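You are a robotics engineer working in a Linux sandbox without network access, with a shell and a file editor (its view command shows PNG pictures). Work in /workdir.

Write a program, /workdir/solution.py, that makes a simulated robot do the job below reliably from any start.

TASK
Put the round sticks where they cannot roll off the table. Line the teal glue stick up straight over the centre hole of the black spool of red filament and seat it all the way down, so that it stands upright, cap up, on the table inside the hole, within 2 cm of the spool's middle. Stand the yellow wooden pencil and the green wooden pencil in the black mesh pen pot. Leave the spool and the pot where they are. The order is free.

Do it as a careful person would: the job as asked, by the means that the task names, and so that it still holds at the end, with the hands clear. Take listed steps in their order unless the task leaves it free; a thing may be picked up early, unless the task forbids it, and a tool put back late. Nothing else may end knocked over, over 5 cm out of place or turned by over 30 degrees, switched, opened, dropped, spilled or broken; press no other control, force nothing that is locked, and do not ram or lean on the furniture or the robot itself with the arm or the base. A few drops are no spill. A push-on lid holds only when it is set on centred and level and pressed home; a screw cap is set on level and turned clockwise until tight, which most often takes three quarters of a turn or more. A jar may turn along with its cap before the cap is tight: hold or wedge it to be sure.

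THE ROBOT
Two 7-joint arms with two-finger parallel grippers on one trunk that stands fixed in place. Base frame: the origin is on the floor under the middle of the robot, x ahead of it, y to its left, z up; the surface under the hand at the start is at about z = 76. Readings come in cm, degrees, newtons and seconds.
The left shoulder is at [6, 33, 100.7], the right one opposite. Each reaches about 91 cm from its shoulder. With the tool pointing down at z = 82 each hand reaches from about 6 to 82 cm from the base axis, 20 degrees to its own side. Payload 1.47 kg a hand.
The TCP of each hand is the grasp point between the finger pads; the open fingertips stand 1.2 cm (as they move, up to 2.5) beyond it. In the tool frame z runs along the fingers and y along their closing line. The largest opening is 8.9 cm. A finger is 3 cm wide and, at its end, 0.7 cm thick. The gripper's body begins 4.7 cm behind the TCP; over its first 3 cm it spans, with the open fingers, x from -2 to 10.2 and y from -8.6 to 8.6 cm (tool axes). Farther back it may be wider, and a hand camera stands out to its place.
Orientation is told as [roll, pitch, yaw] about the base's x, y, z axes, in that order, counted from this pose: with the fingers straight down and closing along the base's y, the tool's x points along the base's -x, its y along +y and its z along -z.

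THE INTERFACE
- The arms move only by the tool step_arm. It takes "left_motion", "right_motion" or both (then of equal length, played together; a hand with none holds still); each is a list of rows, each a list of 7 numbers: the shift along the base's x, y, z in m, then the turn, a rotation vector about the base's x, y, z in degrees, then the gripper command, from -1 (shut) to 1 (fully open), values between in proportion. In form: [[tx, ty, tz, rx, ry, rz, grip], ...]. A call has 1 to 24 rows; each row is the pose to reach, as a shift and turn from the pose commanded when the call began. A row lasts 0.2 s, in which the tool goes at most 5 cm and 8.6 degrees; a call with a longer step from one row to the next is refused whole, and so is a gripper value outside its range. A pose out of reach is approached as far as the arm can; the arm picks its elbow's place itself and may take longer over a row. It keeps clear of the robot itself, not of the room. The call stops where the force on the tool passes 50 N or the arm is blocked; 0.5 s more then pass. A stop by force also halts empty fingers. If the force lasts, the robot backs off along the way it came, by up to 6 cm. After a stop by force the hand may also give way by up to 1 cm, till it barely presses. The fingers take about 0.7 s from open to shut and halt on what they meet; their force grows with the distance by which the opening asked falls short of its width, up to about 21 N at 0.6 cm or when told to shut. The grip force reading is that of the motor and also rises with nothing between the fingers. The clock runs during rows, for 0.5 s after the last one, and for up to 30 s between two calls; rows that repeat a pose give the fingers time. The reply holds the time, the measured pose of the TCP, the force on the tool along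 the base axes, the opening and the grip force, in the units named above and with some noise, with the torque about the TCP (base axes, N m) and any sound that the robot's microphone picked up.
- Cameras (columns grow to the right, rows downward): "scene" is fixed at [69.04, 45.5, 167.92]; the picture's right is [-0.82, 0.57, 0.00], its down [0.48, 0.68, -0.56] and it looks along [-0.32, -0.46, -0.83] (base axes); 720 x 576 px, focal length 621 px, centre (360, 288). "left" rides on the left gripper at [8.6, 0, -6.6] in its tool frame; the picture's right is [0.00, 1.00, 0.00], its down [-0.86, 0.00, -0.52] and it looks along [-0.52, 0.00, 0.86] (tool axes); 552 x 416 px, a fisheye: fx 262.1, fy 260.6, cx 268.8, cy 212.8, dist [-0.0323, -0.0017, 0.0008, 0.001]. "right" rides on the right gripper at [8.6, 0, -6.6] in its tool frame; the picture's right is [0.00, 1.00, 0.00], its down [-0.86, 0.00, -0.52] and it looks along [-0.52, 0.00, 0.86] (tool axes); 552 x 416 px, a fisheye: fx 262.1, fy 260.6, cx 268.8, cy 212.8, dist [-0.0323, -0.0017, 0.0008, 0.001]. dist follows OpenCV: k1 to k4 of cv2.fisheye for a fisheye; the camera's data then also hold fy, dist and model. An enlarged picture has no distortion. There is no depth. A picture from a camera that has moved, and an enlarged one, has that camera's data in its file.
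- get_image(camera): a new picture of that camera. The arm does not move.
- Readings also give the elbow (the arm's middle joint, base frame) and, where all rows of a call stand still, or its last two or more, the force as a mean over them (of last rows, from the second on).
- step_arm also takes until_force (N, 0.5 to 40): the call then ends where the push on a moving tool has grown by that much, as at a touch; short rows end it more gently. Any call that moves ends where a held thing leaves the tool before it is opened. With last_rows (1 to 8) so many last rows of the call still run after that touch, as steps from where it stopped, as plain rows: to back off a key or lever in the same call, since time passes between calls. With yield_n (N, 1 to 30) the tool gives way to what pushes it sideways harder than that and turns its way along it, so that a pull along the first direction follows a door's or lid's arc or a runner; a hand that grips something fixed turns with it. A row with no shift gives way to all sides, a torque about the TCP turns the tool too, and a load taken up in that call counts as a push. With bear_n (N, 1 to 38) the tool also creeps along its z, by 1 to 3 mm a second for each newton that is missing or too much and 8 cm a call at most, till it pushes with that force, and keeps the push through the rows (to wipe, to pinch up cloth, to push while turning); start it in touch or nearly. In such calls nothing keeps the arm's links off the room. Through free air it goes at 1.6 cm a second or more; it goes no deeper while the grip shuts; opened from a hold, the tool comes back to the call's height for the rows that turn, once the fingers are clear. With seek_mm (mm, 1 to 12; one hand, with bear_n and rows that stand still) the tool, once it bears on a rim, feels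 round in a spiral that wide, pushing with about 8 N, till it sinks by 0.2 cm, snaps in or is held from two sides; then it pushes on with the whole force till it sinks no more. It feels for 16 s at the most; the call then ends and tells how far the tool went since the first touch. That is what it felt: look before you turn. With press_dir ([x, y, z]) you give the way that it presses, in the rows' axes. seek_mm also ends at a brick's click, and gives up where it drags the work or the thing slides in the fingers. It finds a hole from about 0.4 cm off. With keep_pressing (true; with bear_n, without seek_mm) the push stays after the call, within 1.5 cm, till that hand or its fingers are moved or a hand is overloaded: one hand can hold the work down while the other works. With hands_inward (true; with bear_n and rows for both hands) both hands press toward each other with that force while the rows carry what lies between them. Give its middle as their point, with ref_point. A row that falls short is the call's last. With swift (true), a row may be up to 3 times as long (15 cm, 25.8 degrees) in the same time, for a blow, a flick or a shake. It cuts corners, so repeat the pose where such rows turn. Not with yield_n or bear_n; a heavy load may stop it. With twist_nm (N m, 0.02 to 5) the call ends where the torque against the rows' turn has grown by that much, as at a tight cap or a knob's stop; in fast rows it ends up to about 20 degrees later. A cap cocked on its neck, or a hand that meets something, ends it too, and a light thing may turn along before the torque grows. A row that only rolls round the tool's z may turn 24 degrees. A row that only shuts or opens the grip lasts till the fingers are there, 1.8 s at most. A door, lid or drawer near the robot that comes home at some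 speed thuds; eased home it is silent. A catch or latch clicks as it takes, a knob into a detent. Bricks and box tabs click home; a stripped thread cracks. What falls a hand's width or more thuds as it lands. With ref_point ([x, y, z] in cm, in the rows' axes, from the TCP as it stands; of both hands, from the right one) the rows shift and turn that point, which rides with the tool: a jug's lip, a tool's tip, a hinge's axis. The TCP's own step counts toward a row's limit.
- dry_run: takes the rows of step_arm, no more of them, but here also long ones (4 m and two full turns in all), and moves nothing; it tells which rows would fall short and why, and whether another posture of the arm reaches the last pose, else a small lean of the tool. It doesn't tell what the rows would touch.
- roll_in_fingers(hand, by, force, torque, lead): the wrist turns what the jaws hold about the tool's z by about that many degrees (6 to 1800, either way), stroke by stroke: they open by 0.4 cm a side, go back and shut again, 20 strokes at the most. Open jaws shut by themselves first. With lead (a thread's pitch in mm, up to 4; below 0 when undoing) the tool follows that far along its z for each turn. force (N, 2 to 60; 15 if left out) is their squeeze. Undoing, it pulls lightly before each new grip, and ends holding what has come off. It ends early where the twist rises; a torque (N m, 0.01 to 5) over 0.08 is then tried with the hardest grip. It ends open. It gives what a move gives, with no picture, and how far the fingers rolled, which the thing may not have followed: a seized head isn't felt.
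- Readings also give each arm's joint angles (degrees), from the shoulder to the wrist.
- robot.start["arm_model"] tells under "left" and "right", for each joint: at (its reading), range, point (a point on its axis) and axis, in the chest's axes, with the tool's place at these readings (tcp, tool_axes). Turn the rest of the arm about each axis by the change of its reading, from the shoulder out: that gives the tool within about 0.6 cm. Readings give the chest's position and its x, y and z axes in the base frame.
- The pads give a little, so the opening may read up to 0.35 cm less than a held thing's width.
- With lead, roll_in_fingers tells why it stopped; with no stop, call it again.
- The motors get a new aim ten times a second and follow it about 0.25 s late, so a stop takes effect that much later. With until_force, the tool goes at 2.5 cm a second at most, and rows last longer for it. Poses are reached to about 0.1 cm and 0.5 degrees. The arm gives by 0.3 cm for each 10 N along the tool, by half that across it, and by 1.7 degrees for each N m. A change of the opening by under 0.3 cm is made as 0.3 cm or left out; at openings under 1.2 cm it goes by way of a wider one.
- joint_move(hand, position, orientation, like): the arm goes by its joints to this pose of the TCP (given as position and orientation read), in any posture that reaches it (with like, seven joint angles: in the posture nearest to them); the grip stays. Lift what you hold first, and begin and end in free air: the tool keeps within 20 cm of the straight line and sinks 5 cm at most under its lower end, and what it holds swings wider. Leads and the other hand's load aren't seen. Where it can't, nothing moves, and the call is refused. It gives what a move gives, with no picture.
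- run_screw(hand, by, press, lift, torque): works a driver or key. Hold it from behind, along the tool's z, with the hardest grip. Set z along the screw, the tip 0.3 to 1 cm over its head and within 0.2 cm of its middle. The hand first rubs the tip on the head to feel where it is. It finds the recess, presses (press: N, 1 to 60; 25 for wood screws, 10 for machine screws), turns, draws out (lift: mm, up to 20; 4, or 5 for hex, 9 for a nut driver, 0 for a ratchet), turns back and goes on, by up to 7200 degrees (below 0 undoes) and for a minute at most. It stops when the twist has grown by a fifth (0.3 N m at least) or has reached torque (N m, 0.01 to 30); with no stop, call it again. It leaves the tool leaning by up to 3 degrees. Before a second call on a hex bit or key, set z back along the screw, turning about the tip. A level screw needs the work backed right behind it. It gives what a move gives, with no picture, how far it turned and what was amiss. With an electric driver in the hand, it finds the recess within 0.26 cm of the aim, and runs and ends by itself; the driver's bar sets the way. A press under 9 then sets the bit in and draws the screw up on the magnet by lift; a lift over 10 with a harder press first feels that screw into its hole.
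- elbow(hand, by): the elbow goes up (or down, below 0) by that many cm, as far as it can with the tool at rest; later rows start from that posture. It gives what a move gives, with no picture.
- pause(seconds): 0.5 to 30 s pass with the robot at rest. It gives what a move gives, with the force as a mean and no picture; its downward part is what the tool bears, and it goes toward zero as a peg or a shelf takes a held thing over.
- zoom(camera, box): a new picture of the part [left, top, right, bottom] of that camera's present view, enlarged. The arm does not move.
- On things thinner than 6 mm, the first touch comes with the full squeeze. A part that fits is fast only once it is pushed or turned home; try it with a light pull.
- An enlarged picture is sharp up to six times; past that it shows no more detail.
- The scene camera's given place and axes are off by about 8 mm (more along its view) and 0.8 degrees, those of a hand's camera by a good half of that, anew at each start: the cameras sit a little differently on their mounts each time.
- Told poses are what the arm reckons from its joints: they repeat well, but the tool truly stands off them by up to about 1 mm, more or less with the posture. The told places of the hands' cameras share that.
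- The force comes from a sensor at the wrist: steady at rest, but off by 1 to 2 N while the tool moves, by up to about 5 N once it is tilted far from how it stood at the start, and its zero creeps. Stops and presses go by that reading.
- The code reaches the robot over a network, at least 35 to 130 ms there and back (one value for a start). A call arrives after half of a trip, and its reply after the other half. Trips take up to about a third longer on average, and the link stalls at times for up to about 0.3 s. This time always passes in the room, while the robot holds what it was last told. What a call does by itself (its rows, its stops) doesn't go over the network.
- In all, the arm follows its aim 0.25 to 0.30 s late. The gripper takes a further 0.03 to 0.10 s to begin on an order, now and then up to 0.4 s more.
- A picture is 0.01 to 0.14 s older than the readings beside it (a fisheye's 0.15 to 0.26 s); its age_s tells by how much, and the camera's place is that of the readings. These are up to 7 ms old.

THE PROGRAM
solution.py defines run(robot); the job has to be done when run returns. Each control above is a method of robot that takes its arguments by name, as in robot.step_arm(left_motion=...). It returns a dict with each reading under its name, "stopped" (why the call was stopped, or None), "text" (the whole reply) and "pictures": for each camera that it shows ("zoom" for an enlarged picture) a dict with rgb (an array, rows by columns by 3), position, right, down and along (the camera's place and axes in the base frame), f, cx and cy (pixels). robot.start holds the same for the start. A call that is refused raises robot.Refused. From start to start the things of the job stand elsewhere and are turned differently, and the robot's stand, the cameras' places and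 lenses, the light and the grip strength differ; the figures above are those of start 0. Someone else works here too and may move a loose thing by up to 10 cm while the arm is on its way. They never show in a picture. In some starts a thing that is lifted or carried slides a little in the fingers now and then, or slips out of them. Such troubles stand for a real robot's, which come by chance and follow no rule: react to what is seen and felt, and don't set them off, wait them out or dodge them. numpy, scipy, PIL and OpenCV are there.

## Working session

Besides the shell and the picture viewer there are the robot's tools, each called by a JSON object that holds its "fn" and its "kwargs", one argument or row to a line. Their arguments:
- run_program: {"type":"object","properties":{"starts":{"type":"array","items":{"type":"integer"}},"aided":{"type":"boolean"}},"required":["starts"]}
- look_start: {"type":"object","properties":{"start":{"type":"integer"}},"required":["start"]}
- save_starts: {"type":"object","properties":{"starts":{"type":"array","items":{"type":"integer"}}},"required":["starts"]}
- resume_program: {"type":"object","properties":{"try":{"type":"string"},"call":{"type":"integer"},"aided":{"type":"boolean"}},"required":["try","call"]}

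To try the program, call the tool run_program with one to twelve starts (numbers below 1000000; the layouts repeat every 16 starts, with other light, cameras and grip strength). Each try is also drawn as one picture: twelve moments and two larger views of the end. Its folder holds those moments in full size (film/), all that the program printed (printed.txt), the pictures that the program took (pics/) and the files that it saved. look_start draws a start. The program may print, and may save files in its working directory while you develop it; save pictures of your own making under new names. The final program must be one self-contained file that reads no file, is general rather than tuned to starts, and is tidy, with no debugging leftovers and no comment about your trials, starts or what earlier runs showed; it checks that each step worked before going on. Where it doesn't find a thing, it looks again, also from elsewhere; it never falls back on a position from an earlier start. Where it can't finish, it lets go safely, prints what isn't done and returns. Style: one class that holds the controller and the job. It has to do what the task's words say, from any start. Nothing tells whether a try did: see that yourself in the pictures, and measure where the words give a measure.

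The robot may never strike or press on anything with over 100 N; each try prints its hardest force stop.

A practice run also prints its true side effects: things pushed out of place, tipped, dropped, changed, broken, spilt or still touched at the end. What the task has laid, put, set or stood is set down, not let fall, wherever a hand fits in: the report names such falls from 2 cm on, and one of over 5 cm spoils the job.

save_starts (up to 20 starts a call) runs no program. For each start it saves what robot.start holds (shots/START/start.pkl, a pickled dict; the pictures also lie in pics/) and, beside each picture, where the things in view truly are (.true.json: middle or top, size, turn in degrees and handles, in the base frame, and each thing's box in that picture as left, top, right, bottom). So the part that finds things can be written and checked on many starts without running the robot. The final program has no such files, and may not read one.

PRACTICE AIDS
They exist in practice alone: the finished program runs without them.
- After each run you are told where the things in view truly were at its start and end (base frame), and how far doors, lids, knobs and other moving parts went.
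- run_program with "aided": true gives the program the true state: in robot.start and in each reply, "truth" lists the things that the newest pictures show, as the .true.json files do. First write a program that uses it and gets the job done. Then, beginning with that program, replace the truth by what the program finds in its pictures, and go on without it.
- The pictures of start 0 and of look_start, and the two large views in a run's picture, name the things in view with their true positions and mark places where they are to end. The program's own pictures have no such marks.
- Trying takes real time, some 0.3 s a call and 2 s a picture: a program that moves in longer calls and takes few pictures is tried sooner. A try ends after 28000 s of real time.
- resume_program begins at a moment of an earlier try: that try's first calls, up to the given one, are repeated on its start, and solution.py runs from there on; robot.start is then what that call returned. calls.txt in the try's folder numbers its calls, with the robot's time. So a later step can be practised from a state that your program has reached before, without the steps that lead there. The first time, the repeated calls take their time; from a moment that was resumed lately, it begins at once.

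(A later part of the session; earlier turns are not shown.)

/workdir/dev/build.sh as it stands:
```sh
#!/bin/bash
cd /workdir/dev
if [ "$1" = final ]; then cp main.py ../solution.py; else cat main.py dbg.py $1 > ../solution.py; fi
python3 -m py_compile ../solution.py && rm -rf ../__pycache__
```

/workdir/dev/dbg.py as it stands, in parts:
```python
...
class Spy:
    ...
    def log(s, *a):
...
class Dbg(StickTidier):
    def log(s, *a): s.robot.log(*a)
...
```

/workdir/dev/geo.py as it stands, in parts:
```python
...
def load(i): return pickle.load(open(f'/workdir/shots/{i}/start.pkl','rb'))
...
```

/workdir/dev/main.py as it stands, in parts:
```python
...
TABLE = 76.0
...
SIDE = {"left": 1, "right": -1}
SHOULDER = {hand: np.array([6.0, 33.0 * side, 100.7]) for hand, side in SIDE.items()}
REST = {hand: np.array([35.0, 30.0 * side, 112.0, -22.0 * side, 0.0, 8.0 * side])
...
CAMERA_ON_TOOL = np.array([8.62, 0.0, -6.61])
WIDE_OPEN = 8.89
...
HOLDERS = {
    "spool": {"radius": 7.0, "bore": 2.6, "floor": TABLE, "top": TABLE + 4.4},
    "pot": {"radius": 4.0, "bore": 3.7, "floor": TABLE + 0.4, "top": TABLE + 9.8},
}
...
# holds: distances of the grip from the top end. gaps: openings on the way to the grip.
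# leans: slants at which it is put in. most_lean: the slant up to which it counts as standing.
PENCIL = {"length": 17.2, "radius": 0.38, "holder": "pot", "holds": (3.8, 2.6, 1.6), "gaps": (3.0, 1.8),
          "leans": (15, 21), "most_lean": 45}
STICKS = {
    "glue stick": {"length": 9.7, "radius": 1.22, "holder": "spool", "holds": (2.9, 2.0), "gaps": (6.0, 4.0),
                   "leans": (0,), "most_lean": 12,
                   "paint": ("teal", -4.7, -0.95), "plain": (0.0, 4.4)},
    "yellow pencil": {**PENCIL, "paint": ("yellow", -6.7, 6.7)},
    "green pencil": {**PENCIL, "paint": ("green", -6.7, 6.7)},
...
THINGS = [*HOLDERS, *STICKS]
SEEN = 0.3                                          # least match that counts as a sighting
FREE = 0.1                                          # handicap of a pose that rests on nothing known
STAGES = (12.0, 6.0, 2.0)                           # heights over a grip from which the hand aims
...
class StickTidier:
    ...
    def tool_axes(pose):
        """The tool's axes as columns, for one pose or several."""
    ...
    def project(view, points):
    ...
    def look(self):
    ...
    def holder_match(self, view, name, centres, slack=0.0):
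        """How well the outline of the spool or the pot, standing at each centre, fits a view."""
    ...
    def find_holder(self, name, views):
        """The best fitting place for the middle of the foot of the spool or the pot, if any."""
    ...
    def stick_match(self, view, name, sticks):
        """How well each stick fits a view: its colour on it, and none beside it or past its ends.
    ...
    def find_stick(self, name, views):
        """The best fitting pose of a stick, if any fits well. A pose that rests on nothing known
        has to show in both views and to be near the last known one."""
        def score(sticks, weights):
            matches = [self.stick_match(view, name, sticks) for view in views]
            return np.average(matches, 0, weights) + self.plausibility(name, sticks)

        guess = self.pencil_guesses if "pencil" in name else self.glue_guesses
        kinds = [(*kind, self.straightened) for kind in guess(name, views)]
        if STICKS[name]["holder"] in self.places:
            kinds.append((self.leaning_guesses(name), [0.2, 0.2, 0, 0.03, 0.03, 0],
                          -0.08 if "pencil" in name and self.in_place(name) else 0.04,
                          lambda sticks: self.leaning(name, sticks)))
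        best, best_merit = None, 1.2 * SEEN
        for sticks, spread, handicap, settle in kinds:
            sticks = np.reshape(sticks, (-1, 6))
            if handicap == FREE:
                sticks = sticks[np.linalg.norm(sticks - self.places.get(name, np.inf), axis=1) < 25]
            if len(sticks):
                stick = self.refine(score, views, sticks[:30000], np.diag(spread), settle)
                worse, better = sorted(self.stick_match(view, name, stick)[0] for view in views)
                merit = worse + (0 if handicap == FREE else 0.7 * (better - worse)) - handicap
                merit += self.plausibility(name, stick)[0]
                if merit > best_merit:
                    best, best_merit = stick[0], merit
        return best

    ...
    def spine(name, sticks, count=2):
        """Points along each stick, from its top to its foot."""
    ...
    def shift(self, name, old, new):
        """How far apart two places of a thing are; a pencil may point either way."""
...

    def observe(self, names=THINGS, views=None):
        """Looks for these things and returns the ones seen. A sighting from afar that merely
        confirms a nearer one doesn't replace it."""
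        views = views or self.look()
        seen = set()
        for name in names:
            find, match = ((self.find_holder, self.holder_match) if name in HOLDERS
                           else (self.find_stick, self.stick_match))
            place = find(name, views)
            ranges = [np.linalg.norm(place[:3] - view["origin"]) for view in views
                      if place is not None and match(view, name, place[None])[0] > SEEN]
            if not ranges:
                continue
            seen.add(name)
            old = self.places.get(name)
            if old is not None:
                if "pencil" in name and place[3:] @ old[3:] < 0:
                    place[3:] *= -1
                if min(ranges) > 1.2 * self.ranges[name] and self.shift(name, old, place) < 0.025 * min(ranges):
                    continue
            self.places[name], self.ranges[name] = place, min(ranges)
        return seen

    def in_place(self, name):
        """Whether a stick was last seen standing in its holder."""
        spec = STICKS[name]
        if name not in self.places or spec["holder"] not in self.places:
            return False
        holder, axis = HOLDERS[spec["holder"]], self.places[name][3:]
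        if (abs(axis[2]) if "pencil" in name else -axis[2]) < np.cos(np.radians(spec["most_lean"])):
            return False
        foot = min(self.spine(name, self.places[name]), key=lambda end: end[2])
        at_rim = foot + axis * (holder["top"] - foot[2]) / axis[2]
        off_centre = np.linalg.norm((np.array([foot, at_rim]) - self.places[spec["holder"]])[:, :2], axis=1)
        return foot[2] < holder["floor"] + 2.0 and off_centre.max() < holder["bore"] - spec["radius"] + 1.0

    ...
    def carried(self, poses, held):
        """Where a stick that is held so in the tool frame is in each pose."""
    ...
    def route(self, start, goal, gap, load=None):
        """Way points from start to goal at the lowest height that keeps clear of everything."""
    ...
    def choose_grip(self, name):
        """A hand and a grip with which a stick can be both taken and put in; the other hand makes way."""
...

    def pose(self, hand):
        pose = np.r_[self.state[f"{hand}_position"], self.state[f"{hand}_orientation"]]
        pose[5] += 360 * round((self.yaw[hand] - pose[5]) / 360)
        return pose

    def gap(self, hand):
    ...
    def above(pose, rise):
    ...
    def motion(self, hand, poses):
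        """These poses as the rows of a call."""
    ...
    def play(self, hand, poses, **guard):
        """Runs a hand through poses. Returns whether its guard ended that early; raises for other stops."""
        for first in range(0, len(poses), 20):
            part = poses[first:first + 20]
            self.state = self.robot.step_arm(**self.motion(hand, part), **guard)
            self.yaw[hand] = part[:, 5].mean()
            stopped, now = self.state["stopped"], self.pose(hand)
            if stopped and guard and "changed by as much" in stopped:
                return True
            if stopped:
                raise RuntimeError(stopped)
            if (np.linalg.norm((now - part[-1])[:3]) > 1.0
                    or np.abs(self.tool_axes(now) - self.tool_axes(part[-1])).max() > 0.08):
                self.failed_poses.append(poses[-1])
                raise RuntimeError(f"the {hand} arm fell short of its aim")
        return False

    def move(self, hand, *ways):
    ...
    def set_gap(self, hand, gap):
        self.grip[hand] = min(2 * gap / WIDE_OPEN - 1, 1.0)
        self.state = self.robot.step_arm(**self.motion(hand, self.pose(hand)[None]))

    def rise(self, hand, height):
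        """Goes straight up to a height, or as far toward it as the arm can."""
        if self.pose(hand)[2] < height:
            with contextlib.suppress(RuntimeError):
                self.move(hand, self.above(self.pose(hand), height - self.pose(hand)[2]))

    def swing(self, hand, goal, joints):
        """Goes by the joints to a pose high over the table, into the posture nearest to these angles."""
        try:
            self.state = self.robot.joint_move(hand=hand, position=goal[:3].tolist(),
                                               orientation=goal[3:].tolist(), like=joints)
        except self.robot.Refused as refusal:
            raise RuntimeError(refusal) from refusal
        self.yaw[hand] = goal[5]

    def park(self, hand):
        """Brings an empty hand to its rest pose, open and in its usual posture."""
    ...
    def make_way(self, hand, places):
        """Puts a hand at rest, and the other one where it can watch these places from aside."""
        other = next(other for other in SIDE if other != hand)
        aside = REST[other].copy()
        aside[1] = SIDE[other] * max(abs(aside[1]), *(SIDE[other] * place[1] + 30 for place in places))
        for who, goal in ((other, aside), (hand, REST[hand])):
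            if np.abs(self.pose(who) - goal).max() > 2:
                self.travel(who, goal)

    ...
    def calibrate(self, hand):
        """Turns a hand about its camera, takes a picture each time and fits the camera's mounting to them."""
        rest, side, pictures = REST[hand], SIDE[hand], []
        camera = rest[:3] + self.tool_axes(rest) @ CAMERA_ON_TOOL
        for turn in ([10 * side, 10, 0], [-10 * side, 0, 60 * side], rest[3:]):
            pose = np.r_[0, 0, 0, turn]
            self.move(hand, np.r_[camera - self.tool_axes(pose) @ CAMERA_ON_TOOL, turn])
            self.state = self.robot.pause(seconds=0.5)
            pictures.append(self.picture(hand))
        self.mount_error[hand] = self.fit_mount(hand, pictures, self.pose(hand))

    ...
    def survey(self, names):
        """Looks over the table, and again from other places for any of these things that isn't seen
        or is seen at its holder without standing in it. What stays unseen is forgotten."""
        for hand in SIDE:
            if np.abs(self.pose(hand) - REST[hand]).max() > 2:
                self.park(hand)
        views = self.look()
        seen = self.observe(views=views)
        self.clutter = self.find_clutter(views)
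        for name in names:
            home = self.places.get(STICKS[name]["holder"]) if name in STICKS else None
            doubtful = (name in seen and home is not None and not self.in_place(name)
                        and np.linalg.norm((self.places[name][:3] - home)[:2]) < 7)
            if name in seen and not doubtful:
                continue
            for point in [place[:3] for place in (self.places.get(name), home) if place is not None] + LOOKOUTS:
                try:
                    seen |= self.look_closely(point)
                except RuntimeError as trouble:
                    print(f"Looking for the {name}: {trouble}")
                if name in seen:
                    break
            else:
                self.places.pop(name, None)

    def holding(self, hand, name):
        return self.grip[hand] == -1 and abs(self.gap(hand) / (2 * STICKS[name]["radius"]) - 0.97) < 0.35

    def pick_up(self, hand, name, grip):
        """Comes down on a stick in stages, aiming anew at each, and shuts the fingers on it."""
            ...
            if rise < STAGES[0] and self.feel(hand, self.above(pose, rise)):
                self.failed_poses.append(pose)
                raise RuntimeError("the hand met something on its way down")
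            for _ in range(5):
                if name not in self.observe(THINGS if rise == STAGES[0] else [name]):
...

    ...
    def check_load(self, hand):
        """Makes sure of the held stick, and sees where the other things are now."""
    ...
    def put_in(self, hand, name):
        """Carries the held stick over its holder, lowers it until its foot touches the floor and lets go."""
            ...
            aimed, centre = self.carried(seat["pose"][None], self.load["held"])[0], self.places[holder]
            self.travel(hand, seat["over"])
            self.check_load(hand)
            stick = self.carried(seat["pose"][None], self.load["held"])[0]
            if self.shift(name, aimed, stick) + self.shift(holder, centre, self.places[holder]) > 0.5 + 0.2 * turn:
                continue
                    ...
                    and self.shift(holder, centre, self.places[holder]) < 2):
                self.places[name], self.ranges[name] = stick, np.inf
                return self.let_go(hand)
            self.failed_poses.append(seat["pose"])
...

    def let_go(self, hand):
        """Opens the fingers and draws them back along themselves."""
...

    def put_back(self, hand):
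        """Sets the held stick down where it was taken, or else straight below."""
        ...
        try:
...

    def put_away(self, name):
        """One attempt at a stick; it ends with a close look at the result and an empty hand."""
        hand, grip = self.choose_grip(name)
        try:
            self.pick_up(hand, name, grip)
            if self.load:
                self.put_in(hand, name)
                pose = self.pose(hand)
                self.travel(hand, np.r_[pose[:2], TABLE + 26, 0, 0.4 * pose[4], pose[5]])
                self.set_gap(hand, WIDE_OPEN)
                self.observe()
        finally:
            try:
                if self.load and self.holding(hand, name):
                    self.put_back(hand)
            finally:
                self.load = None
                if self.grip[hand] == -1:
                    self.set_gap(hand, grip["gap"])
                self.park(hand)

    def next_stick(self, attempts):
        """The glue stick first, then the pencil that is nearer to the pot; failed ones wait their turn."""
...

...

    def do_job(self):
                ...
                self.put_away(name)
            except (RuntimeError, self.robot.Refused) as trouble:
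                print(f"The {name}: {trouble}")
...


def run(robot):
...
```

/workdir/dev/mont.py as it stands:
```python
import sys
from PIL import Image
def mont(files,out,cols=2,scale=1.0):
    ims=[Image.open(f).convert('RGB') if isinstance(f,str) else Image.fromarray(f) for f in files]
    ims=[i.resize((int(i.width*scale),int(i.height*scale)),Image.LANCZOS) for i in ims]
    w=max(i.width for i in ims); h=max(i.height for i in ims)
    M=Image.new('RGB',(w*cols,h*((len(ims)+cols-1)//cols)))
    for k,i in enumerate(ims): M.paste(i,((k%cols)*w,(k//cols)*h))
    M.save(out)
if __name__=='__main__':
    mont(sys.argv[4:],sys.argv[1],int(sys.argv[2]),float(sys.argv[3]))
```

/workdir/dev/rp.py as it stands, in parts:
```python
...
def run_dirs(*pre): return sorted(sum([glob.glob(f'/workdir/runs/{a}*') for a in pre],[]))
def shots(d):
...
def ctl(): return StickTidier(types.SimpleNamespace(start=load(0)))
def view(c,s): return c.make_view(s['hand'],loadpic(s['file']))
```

```bash
cd /workdir/dev; cat > t1.py <<'E'
from rp import *
d=run_dirs('008_start3')[0]; S=[s for s in shots(d) if s['mount'].any()]; c=ctl(); k=26
a,b=S[k],S[k+1]
for s in (a,b): c.mount_error[s['hand']]=s['mount']
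V=[view(c,s) for s in (a,b)]; c.places=dict(a['places']); c.ranges=dict(a['ranges'])
n='glue stick'; print(c.places[n],c.places['spool'],[c.stick_match(v,n,c.places[n][None]) for v in V])
p=c.find_stick(n,V); print(p)
v=V[1]; px=c.project(v,c.spine(n,c.places[n],2)); print(px); x,y=px[0].astype(int)
im=cv2.resize(v['rgb'][y-30:y+30,x-30:x+30].astype(np.uint8),None,fx=10,fy=10,interpolation=cv2.INTER_NEAREST); t=cv2.resize((v['teal'][y-30:y+30,x-30:x+30]*255).astype(np.uint8),None,fx=10,fy=10,interpolation=cv2.INTER_NEAREST)
im=np.concatenate([im,np.dstack([t]*3)],1).copy()
for P,col in ((c.places[n],(255,0,0)),(p,(255,255,0))):
    q=((c.project(v,c.spine(n,P,2))-[x-30,y-30]+.5)*10).astype(int); cv2.line(im,tuple(q[0]),tuple(q[1]),col,1)
cv2.imwrite('/tmp/m.png',im[...,::-1])
E
python3 t1.py
```

```text
[59.   12.19 80.85  0.    0.   -1.  ] [58.86 12.16 76.  ] [array([0.], dtype=float32), array([0.47], dtype=float32)]
[65.11 25.72 77.22  0.22  0.97  0.  ]
[[449.57 181.24]
 [425.11 168.06]]
```

View /tmp/m.png

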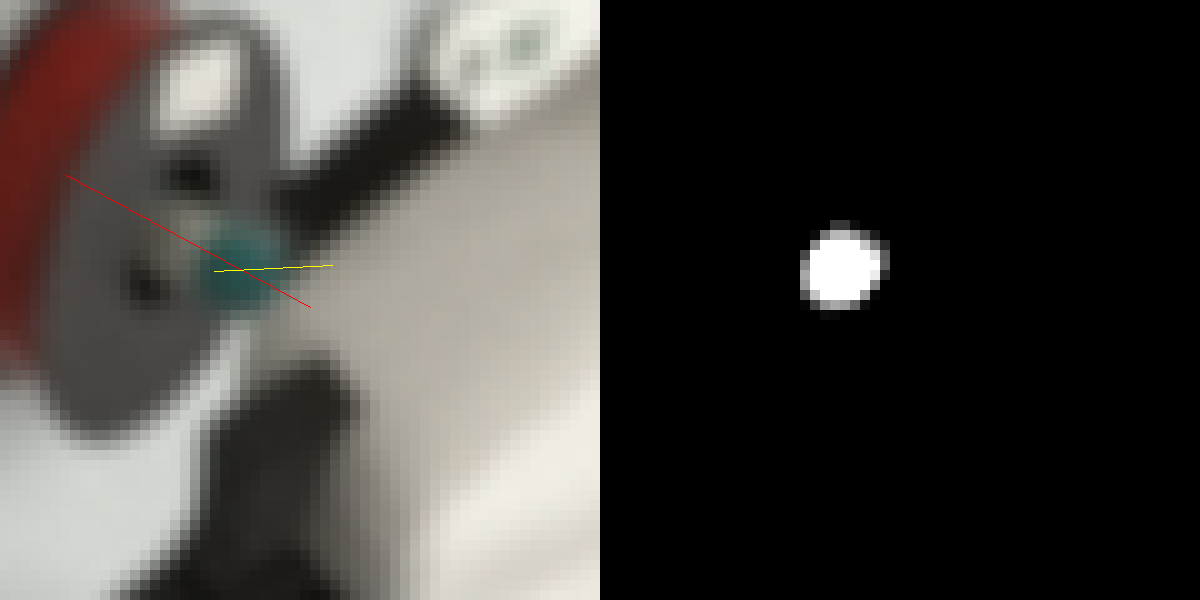

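```bash
cd /workdir/dev; python3 - <<'E'
s=open('main.py').read()
old=s[s.index("    def observe(self"):s.index("    def in_place(self")]
new='''    def observe(self, names=THINGS, views=None):
        """Looks for these things and returns the ones seen. A sighting from afar doesn't replace
        a nearer one that it agrees with, and one far camera alone cannot tell that a stick has moved."""
        views = views or self.look()
        seen = set()
        for name in names:
            find, match = ((self.find_holder, self.holder_match) if name in HOLDERS
                           else (self.find_stick, self.stick_match))
            place = find(name, views)
            ranges = [np.linalg.norm(place[:3] - view["origin"]) for view in views
                      if place is not None and match(view, name, place[None])[0] > SEEN]
            if not ranges:
                continue
            distance, old = min(ranges), self.places.get(name)
            if old is not None:
                if "pencil" in name and place[3:] @ old[3:] < 0:
                    place[3:] *= -1
                if self.shift(name, old, place) > (distance / NEAR) ** 2:
                    if name in STICKS and len(ranges) == 1 and distance > NEAR:
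                        continue
                elif distance > 1.2 * self.ranges[name]:
                    place, distance = old, self.ranges[name]
            seen.add(name)
            self.places[name], self.ranges[name] = place, distance
        return seen

'''
s=s.replace(old,new)
s=s.replace('''FREE = 0.1 ''','''NEAR = 45.0                                         # range at which a camera is good to 1 cm
FREE = 0.1 ''')
open('main.py','w').write(s)
E
grep -B3 -A1 "pot UNSEEN\|spo UNSEEN" ../runs/008*/log.txt | cut -c1-210 | sed 's/..\/runs\///' | head -60
```

```text
008_start3/log.txt-[30 89]   obs gre[37.8 -0.5 76.4 0. ] r18 .82/.16 e[a0.66 l0.01 z-0.02 y-0.0]
008_start3/log.txt-[30 92]  touch z78.51 goal 77.87 F [-0.3, -0.5, 0.5] J [79, 17, -26, 132, 13, 34, -104]
008_start3/log.txt-[30 94]  shut 0.76
008_start3/log.txt:[32 95]   obs spo UNSEEN | pot[47.5 -21.3] r30 .32/.44 e[-0.04 -0.27] | glu= .00/.69 | yel[40.9 17. 76.4 0. ] r33 .84/.09 e[a-1.49 l0.06 z-0.02 y0.9]
008_start3/log.txt-[32 95]  held [-4.9   2.26] slant 88.0 was [-4.8   2.09] 90.0 z86 e[a0.69 l-0.02 z-0.02 y-0.0] 
008_start3/log.txt-[32 95]  seat (array([ 47.6, -21.5,  90.1,   0. ,  73. , 127.4]), 1.0)
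008_start3/log.txt:[34 103]   obs spo UNSEEN | pot= .01/.42 | glu[65.3 25.7 77.2 0. ] r96 .00/.90 e[6.2 13.31 -3.58] dz2.4/9.7 MOVED19.8 | yel UNSEEN
008_start3/log.txt-[34 103]  held [-4.7   2.25] slant 88.0 was [-4.9   2.26] 88.0 z102 e[-0.08  0.02 -0.5 ] dz16.8/16.7 
--
008_start3/log.txt-[50 156]  held [-4.8   2.09] slant 90.0 was [-4.8   2.09] 90.0 z86 e[a-0.43 l0.01 z0.07 y0.1] 
008_start3/log.txt-[50 156]   dry left hand would fall short: row 7 (row 7: the arm would meet the robot's body; short by 3.0 cm and 0.0 degrees; another posture of the arm reaches the last pose)
008_start3/log.txt-[50 156]  seat (array([ 46.9, -22.1,  89.9,   0. ,  75. , 127.4]), 3.4)
008_start3/log.txt:[52 166]   obs spo UNSEEN | pot= .00/.41 | glu= .00/.78 | gre= .23/.49
008_start3/log.txt-[52 166]  held [-4.7   2.09] slant 90.0 was [-4.8   2.09] 90.0 z107 e[ 0.02 -0.03  0.53] dz16.8/16.8 
--
008_start4/log.txt-[52 194]   obs spo= .54/.17 | pot= .40/.00 | glu= .44/.01 | yel[62.4 10. 83.7 -0.8] r33 .76/.39 e[-0.09 -0.15 0.06] dz14.5/14.5 IN
008_start4/log.txt-[52 194]  held [-4.8   2.09] slant 90.0 was [-4.8   2.09] 90.0 z107 e[-0.1  -0.04 -0.14] dz16.8/16.8 
008_start4/log.txt-[52 204]  touch z89.75 goal 88.14 F [-1.1, 0.7, 0.0] J [2, 36, 40, 110, -172, 35, 151]
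008_start4/log.txt:[54 204]   obs pot UNSEEN
008_start4/log.txt-[56 212]   obs spo= .54/.28 | pot= .39/.25 | glu= .44/.28 | yel[62.7 9.6 83.8 -0.8] r29 .73/.68 e[-0.17 0.07 0.24] dz14.9/14.6 IN | gre[62.2 10.3 83.6 -0.8] r29 .40/.83 e[-0.22 0. 0.1
--
008_start8/log.txt-[34 116]   obs spo= .64/.27 | pot= .49/.04 | glu= .79/.41 | yel= .88/.00
008_start8/log.txt-[34 116]  held [-4.8   2.09] slant 90.0 was [-4.8   2.09] 90.0 z102 e[ 0.09 -0.03  0.27] dz16.8/16.8 
008_start8/log.txt-[34 124]  touch z90.22 goal 88.14 F [0.2, -0.4, 0.6] J [13, 16, 36, 136, -114, 69, 147]
008_start8/log.txt:[36 124]   obs pot UNSEEN
008_start8/log.txt-[38 131]   obs spo= .64/.38 | pot= .47/.05 | glu= .80/.36 | yel[45.4 6.7 76.4 0. ] r38 .80/.82 e[a-0.43 l0.01 z-0.02 y0.1] | gre[54.7 -6.7 83.8 -0.8] r28 .57/.96 e[0.17 -0.05 0.21] dz
--
008_start9/log.txt-[52 162]   obs spo= .53/.17 | pot= .15/.01 | glu= .70/.80 | yel[48.3 -8.1 83.7 -0.8] r57 .63/.00 e[-2.1 2.32 0.21] dz14.6/14.7 MOVED12.4 IN
008_start9/log.txt-[52 162]  held [-5.    2.17] slant 89.0 was [-4.9   2.17] 89.0 z106 e[0.13 0.03 0.2 ] dz16.8/16.8 
008_start9/log.txt-[52 172]  touch z90.33 goal 88.28 F [-0.1, 0.4, 0.6] J [-50, -84, 109, 142, 66, -1, 35]
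008_start9/log.txt:[54 172]   obs pot UNSEEN
008_start9/log.txt-[56 181]   obs spo= .53/.27 | pot[49.6 -9. ] r36 .23/.50 e[-0.09 0.02] | glu[59.6 5.1 80.9 -1. ] r36 .91/.83 e[-0.18 -0.21 0.05] dz9.7/9.7 IN | yel[48.2 -7.9 83.9 -0.8] r28 .29/.37 e[
```

```bash
cd /workdir/dev; cat > pf.py <<'E'
import sys,subprocess
from rp import *
files=[]
for a in sys.argv[3:]:
    r,ks=a.split(':'); S=shots(run_dirs(r)[0])
    for k in ks.split(','): files+=[S[int(k)-2]['file'],S[int(k)-1]['file']]
subprocess.run(['python3','mont.py','/tmp/m.png',sys.argv[1],sys.argv[2]]+files)
E
python3 pf.py 4 0.9 008_start9:52,54 008_start4:52,54 008_start8:34,36
```

```text
(no output)
```

View /tmp/m.png

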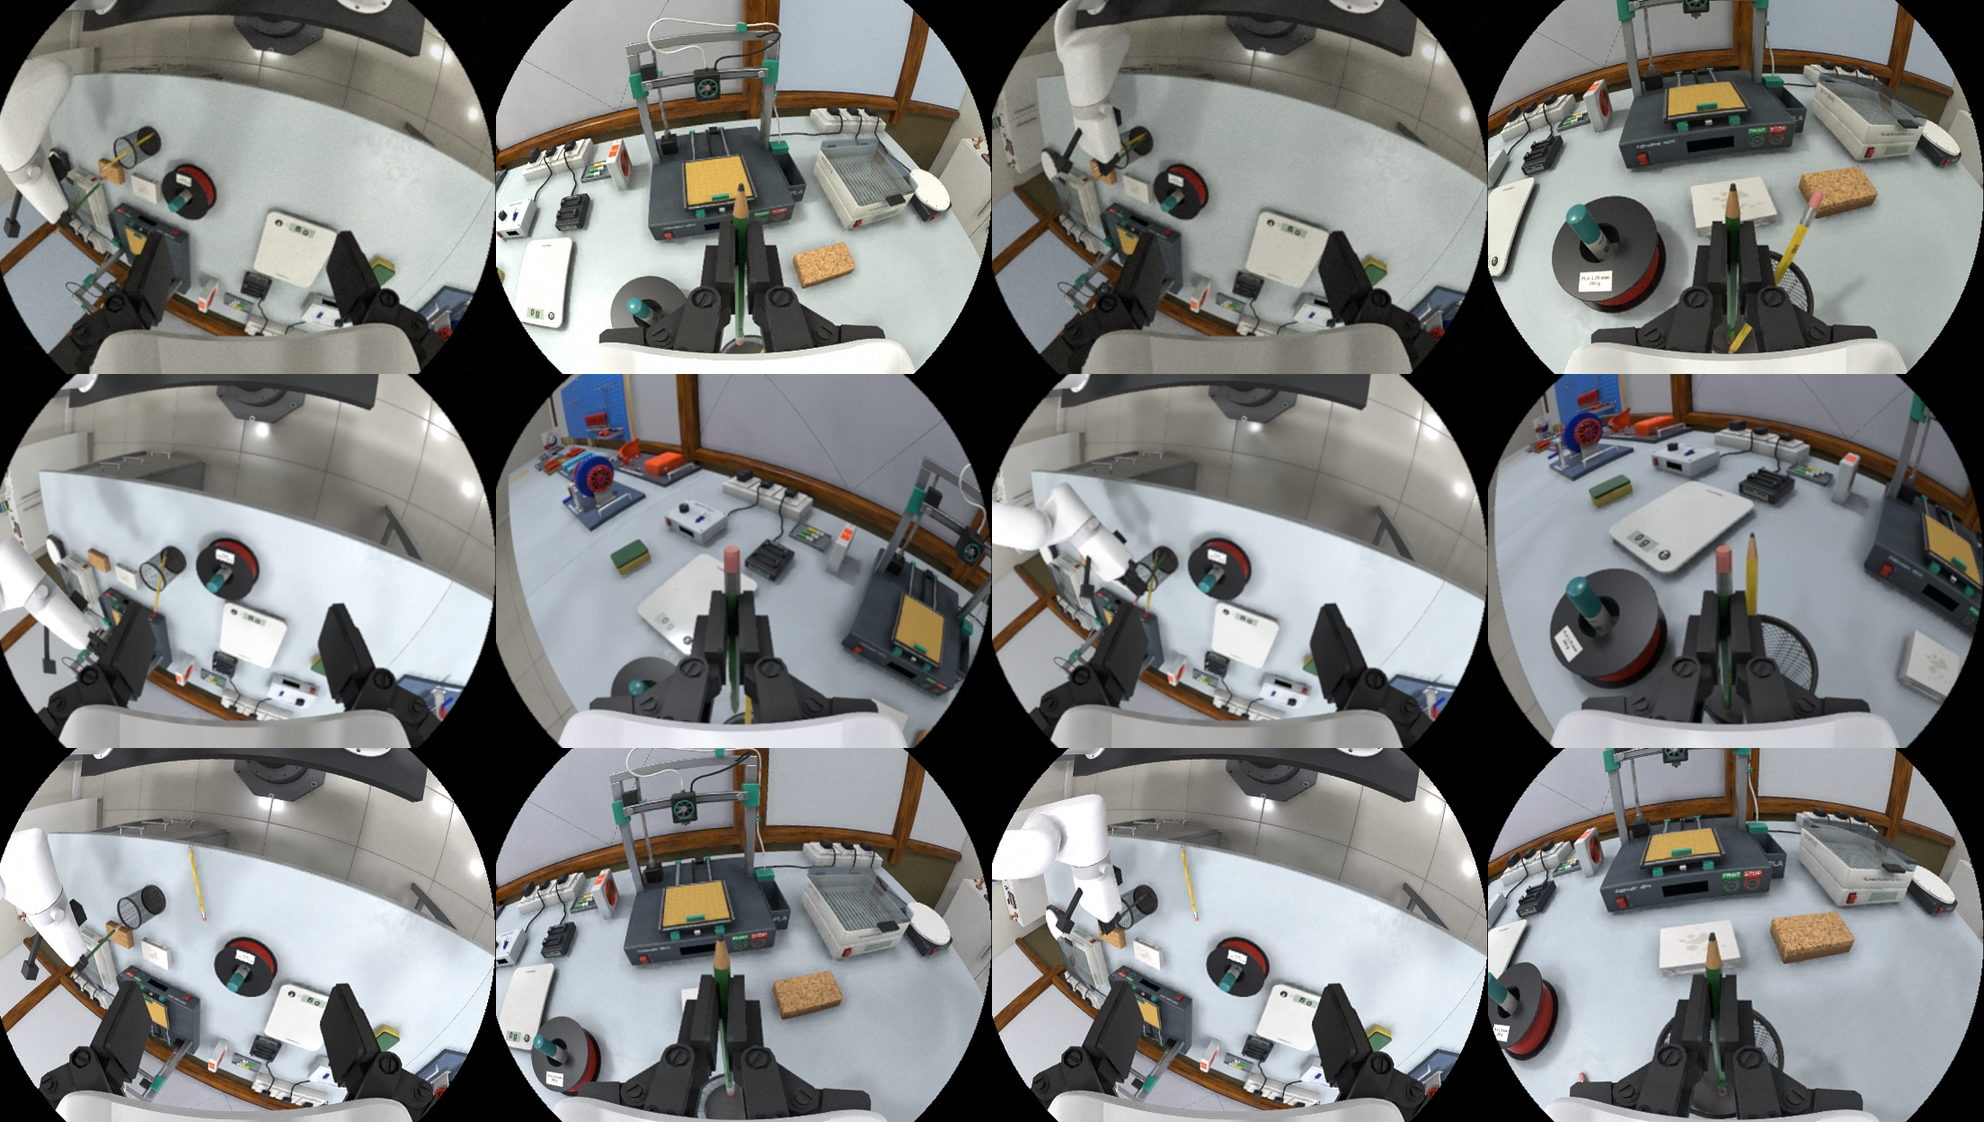

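```bash
cd /workdir/dev; cat > t_fh.py <<'E'
from rp import *
import multiprocessing as mp
def one(d):
    S=shots(d); c=ctl(); out=[]
    S=[s for s in S if s['mount'].any()]; true=S[-1]['places']; tg=c.table_grid
    for k in range(0,len(S)-2,6):
        a,b=S[k],S[k+1]
        for s in (a,b): c.mount_error[s['hand']]=s['mount']
        c.table_grid=tg; V=[view(c,s) for s in (a,b)]
        for n in HOLDERS:
            c.places={}
            def g(step,h):
                G=tg(step,h).reshape(-1,3); return G[np.linalg.norm(G-true[n],axis=1)>5]
            c.table_grid=g; p=c.find_holder(n,V)
            if p is not None:
                ms=[c.holder_match(v,n,p[None])[0] for v in V]
                out.append((max(ms),d[-10:],k,n,np.round(p,1),np.round(ms,2),{m:round(np.linalg.norm(p-true[m]),1) for m in HOLDERS}))
    return out
if __name__=='__main__':
    with mp.Pool(2) as P: R=sum(P.map(one,run_dirs(*sys.argv[1:])),[])
    R.sort(key=lambda r:-r[0])
    for n in HOLDERS:
        Q=[r for r in R if r[3]==n]; print(n,len(Q),np.percentile([r[0] for r in Q],[50,90]))
        for r in Q[:8]: print(*r[1:])
E
time python3 t_fh.py 007 008; grep -h -m1 " obs " ../runs/00[78]*/log.txt | cut -c1-110
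```

```text
spool 91 [0.2  0.25]
007_start2 24 spool [69.5 19.6 76. ] [-0.    0.34] {'spool': np.float64(22.0), 'pot': np.float64(24.9)}
007_start2 30 spool [79.2 -3.3 76. ] [-0.01  0.32] {'spool': np.float64(45.9), 'pot': np.float64(38.6)}
007_start6 24 spool [ 60.6 -23.6  76. ] [-0.    0.31] {'spool': np.float64(32.3), 'pot': np.float64(2.9)}
008_start7 36 spool [ 30.2 -15.7  76. ] [0.01 0.29] {'spool': np.float64(48.4), 'pot': np.float64(21.6)}
008_start8 24 spool [74.6 -4.  76. ] [0.   0.28] {'spool': np.float64(28.6), 'pot': np.float64(21.9)}
007_start6 48 spool [ 29.7 -14.1  76. ] [0.   0.27] {'spool': np.float64(41.6), 'pot': np.float64(32.1)}
008_start8 42 spool [ 70.2 -10.3  76. ] [ 0.27 -0.  ] {'spool': np.float64(32.9), 'pot': np.float64(17.8)}
007_start6 18 spool [ 40.2 -45.3  76. ] [0.   0.25] {'spool': np.float64(59.1), 'pot': np.float64(32.2)}
pot 91 [0.16 0.23]
007_start5 18 pot [44.8 -9.5 76. ] [0.   0.32] {'spool': np.float64(17.8), 'pot': np.float64(19.8)}
008_start4 36 pot [ 37.2 -41.2  76. ] [0.   0.31] {'spool': np.float64(69.2), 'pot': np.float64(55.7)}
08_start10 12 pot [52.2  8.6 76. ] [0.28 0.01] {'spool': np.float64(4.2), 'pot': np.float64(17.3)}
008_start8 12 pot [59.3 18.2 76. ] [0.27 0.  ] {'spool': np.float64(3.8), 'pot': np.float64(25.5)}
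008_start3 12 pot [56.   8.8 76. ] [0.24 0.03] {'spool': np.float64(4.4), 'pot': np.float64(31.3)}
008_start8 42 pot [60.   0.7 76. ] [0.24 0.  ] {'spool': np.float64(20.8), 'pot': np.float64(10.1)}
008_start9 12 pot [59.2  0.7 76. ] [0.23 0.08] {'spool': np.float64(4.1), 'pot': np.float64(13.7)}
008_start8 18 pot [ 82.6 -19.8  76. ] [0.02 0.23] {'spool': np.float64(46.3), 'pot': np.float64(32.7)}
[8 32]   obs spo[62. 15.1] r56 .57/.14 | pot[36.5 -6.2] r56 .61/.08 e[-0.16 0.23] | glu[36.2 42.3 80.9 -1. ] r
[8 34]   obs spo[53.3 34.6] r50 .61/.05 e[-0.04 -0.31] | pot[45. 14.8] r49 .67/.03 e[-0.03 -0.23] | glu[57.5 5
[8 32]   obs spo[54.3 5.3] r57 .60/.44 | pot[51.9 -27.8] r49 .21/.53 e[-0.12 0.11] | glu[44.8 2.3 80.9 -1. ] r
[8 32]   obs spo[65.4 7.6] r62 .67/.12 | pot[61. -20.1] r56 .00/.57 e[0.11 0.32] | glu[46.2 19.8 81.8 -1. ] r4
[8 31]   obs spo[54.2 12.5] r55 .67/.46 e[-0.03 -0.01] | pot[68.1 1.8] r68 .27/.50 e[-0.18 -0.03] | glu[49.1 3
[8 30]   obs spo[59.1 12.3] r57 .63/.37 e[0.15 -0.05] | pot[47.4 -21.2] r48 .27/.58 e[-0.1 -0.15] | glu[47.9 3
[8 31]   obs spo[57.1 25.3] r53 .59/.33 e[0.06 -0.12] | pot[61. 8.9] r59 .55/.37 e[-0.35 -0.16] | glu[55.7 36.
[8 31]   obs spo[64. 18.8] r59 .51/.39 | pot[44.3 0.3] r56 .43/.18 e[-0.34 0.11] | glu[52.6 36.1 80.9 -1. ] r4
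[8 31]   obs spo[61.4 21.5] r55 .69/.46 e[-0.1 -0.01] | pot[52.6 -6.4] r55 .39/.56 e[-0.3 0.02] | glu[45.5 34.
[8 29]   obs spo[59.6 5. ] r61 .57/.47 | pot[49.3 -9.1] r53 .42/.46 e[-0.38 -0.08] | glu[39.5 35.3 80.9 -1. ] 
real	0m56.739s
user	1m36.734s
sys	0m2.806s
```

```bash
cd /workdir/dev; python3 - <<'E'
s=open('main.py').read()
def sub(a,b,cnt=1):
    global s
    assert s.count(a)>=1,a
    assert cnt!=1 or s.count(a)==1,a
    s=s.replace(a,b)
def between(a,b,new):
    global s
    i=s.index(a); j=s.index(b,i); s=s[:i]+new+s[j:]
between("    def observe(self","    def in_place(self",'''    def observe(self, names=THINGS, views=None):
        """Looks for these things and returns the ones seen. A sighting from afar doesn't replace a nearer
        one that it agrees with; one that disagrees needs both cameras, or a clear and near view."""
        views = views or self.look()
        seen = set()
        for name in names:
            find, match = ((self.find_holder, self.holder_match) if name in HOLDERS
                           else (self.find_stick, self.stick_match))
            place, old = find(name, views), self.places.get(name)
            if place is None:
                continue
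            matches = np.array([match(view, name, place[None])[0] for view in views])
            ranges = np.array([np.linalg.norm(place[:3] - view["origin"]) for view in views])[matches > SEEN]
            if not len(ranges):
                continue
            agrees = old is not None and self.shift(name, old, place) < (ranges.min() / NEAR) ** 2
            clear = matches.max() > SURE and (old is None or name in HOLDERS or ranges.min() < NEAR)
            if agrees or clear or len(ranges) > 1:
                seen.add(name)
                if "pencil" in name and old is not None and place[3:] @ old[3:] < 0:
                    place[3:] *= -1
                if not agrees or ranges.min() < 1.2 * self.ranges[name]:
                    self.places[name], self.ranges[name] = place, ranges.min()
        return seen

''')
sub('''NEAR = 45.0 ''','''SURE = 0.37                                         # least match for a sighting at a new place
NEAR = 45.0 ''')
sub("best, best_merit = None, 1.2 * SEEN","best, best_merit = None, SURE")
sub('''# leans: slants at which it is put in. most_lean: the slant up to which it counts as standing.''','''# leans: slants at which it is put in. most_lean, most_off: the slant, and the distance from the
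# holder's axis, up to which it counts as standing in it.''')
sub('''"most_lean": 45}''','''"most_lean": 45, "most_off": 4.4}''')
sub('''"most_lean": 12,''','''"most_lean": 12, "most_off": 1.8,''')
sub('''off_centre.max() < holder["bore"] - spec["radius"] + 1.0''','''off_centre.max() < spec["most_off"]''')
sub('''SHOULDER = {''','''OTHER = {"left": "right", "right": "left"}
SHOULDER = {''')
sub('''        other = next(other for other in SIDE if other != hand)
''','''        other = OTHER[hand]
''')
# one place where the robot's refusals become setbacks
sub('''    def pose(self, hand):''','''    def command(self, control, **arguments):
        """Calls one of the robot's moving controls and keeps its readings. A refusal is a setback like any other."""
        try:
            self.state = control(**arguments)
        except self.robot.Refused as refusal:
            raise RuntimeError(refusal) from refusal

    def pose(self, hand):''')
sub("self.state = self.robot.step_arm(**self.motion(hand, part), **guard)","self.command(self.robot.step_arm, **self.motion(hand, part), **guard)")
sub("self.state = self.robot.step_arm(**self.motion(hand, self.pose(hand)[None]))","self.command(self.robot.step_arm, **self.motion(hand, self.pose(hand)[None]))")
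between('''        try:
            self.state = self.robot.joint_move''','''        self.yaw[hand] = goal[5]''','''        self.command(self.robot.joint_move, hand=hand, position=goal[:3].tolist(),
                     orientation=goal[3:].tolist(), like=joints)
''')
sub('''            self.move(hand, np.r_[camera - self.tool_axes(pose) @ CAMERA_ON_TOOL, turn])
            self.state = self.robot.pause(seconds=0.5)
''','''            with contextlib.suppress(RuntimeError):
                self.move(hand, np.r_[camera - self.tool_axes(pose) @ CAMERA_ON_TOOL, turn])
            self.command(self.robot.pause, seconds=0.5)
''')
sub('''    def holding(self, hand, name):''','''    def peek(self, hand, name):
        """Shifts and turns the watching hand until it sees a thing that was hidden from it."""
        start = self.pose(hand)
        for change in ([12, 0, 0, 0, 0, 25 * SIDE[hand]], [-3, 0, 8, 0, 0, -20 * SIDE[hand]]):
            with contextlib.suppress(RuntimeError):
                self.move(hand, start + change)
            if name in self.observe([name]):
                break

    def holding(self, hand, name):''')
sub('''            self.travel(hand, seat["over"])
            self.check_load(hand)
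''','''            self.travel(hand, seat["over"])
            if holder not in self.check_load(hand) and turn == 0:
                self.peek(OTHER[hand], holder)
''')
sub('''                self.places[name], self.ranges[name] = stick, np.inf
                return self.let_go(hand)''','''                return self.let_go(hand)''')
between("    def let_go(self","    def put_back(self",'''    def open_fingers(self, hand):
        """Frees the held stick, and notes where it left the hand."""
        name, held = self.load["name"], self.load["held"]
        self.places[name], self.ranges[name] = self.carried(self.pose(hand)[None], held)[0], np.inf
        self.load = None
        self.set_gap(hand, STICKS[name]["gaps"][0])

    def let_go(self, hand):
        """Opens the fingers and draws them back along themselves."""
        self.open_fingers(hand)
        pose = self.pose(hand)
        self.move(hand, pose - np.r_[6 * self.tool_axes(pose)[:, 2], 0, 0, 0])

''')
between("    def put_away(self","    def next_stick(self",'''    def put_away(self, name):
        """One attempt at a stick; it ends with a close look at the result and an empty hand."""
        hand, grip = self.choose_grip(name)
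        try:
            self.pick_up(hand, name, grip)
            if self.load:
                self.put_in(hand, name)
                pose = self.pose(hand)
                with contextlib.suppress(RuntimeError):
                    self.travel(hand, np.r_[pose[:2], TABLE + 26, 0, 0.4 * pose[4], pose[5]])
                self.set_gap(hand, WIDE_OPEN)
                self.observe()
        finally:
            if self.load and self.holding(hand, name):
                with contextlib.suppress(RuntimeError):
                    self.put_back(hand)
            if self.load:
                self.open_fingers(hand)
            self.park(hand)

''')
sub('''            self.failed_poses.append(pose)
            raise RuntimeError("the fingers did not close on it")''','''            self.failed_poses.append(pose)
            self.set_gap(hand, grip["gap"])
            raise RuntimeError("the fingers did not close on it")''')
sub("except (RuntimeError, self.robot.Refused) as trouble:","except RuntimeError as trouble:")
open('main.py','w').write(s)
E
cat > force.py <<'E'


# ---------------- forced slips
class Forced(Dbg):
    def __init__(s, robot):
        super().__init__(robot); s.rng = np.random.default_rng(); s.left = dict(FORCE); s.where = {}
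    def drop(s, hand, why):
        n = s.load['name']; s.left[n[:3]] -= 1; s.log('TEST drop', n, why, np.round(s.pose(hand), 1))
        s.grip[hand] = 0.2 if 'glue' in n else -0.5; s.command(s.robot.step_arm, **s.motion(hand, np.array([s.pose(hand)] * 2)))
        if 'glue' in n and s.pose(hand)[2] < 93: s.move(hand, s.above(s.pose(hand), 3))
        s.set_gap(hand, 0)
        raise RuntimeError('forced slip')
    def travel(s, hand, goal):
        n = s.load and s.load['name']
        if n and s.grip[hand] == -1 and s.left.get(n[:3], 0) > 0:
            P = s.between([s.pose(hand), *s.route(s.pose(hand), goal, s.gap(hand), s.load)], 4.3, 7.0, eased=True)
            k = s.rng.integers(int(SHARE[0] * len(P)), int(SHARE[1] * len(P))) + 1; s.play(hand, P[:k])
            if 'glue' in n: s.move(hand, s.pose(hand) + np.r_[s.rng.normal(size=2) * .7, 0, 0, s.rng.normal() * 8, 0])
            s.drop(hand, f'{k}/{len(P)}')
        super().travel(hand, goal)
Dbg = Forced
E
cat > /tmp/cfg.py <<'E'
FORCE = {'glu': 1, 'yel': 1, 'gre': 1}; SHARE = (0.0, 1.0)
E
./build.sh "force.py /tmp/cfg.py"; python3 -m pyflakes main.py 2>&1 | head
```

```text
python3.13: No module named pyflakes
```

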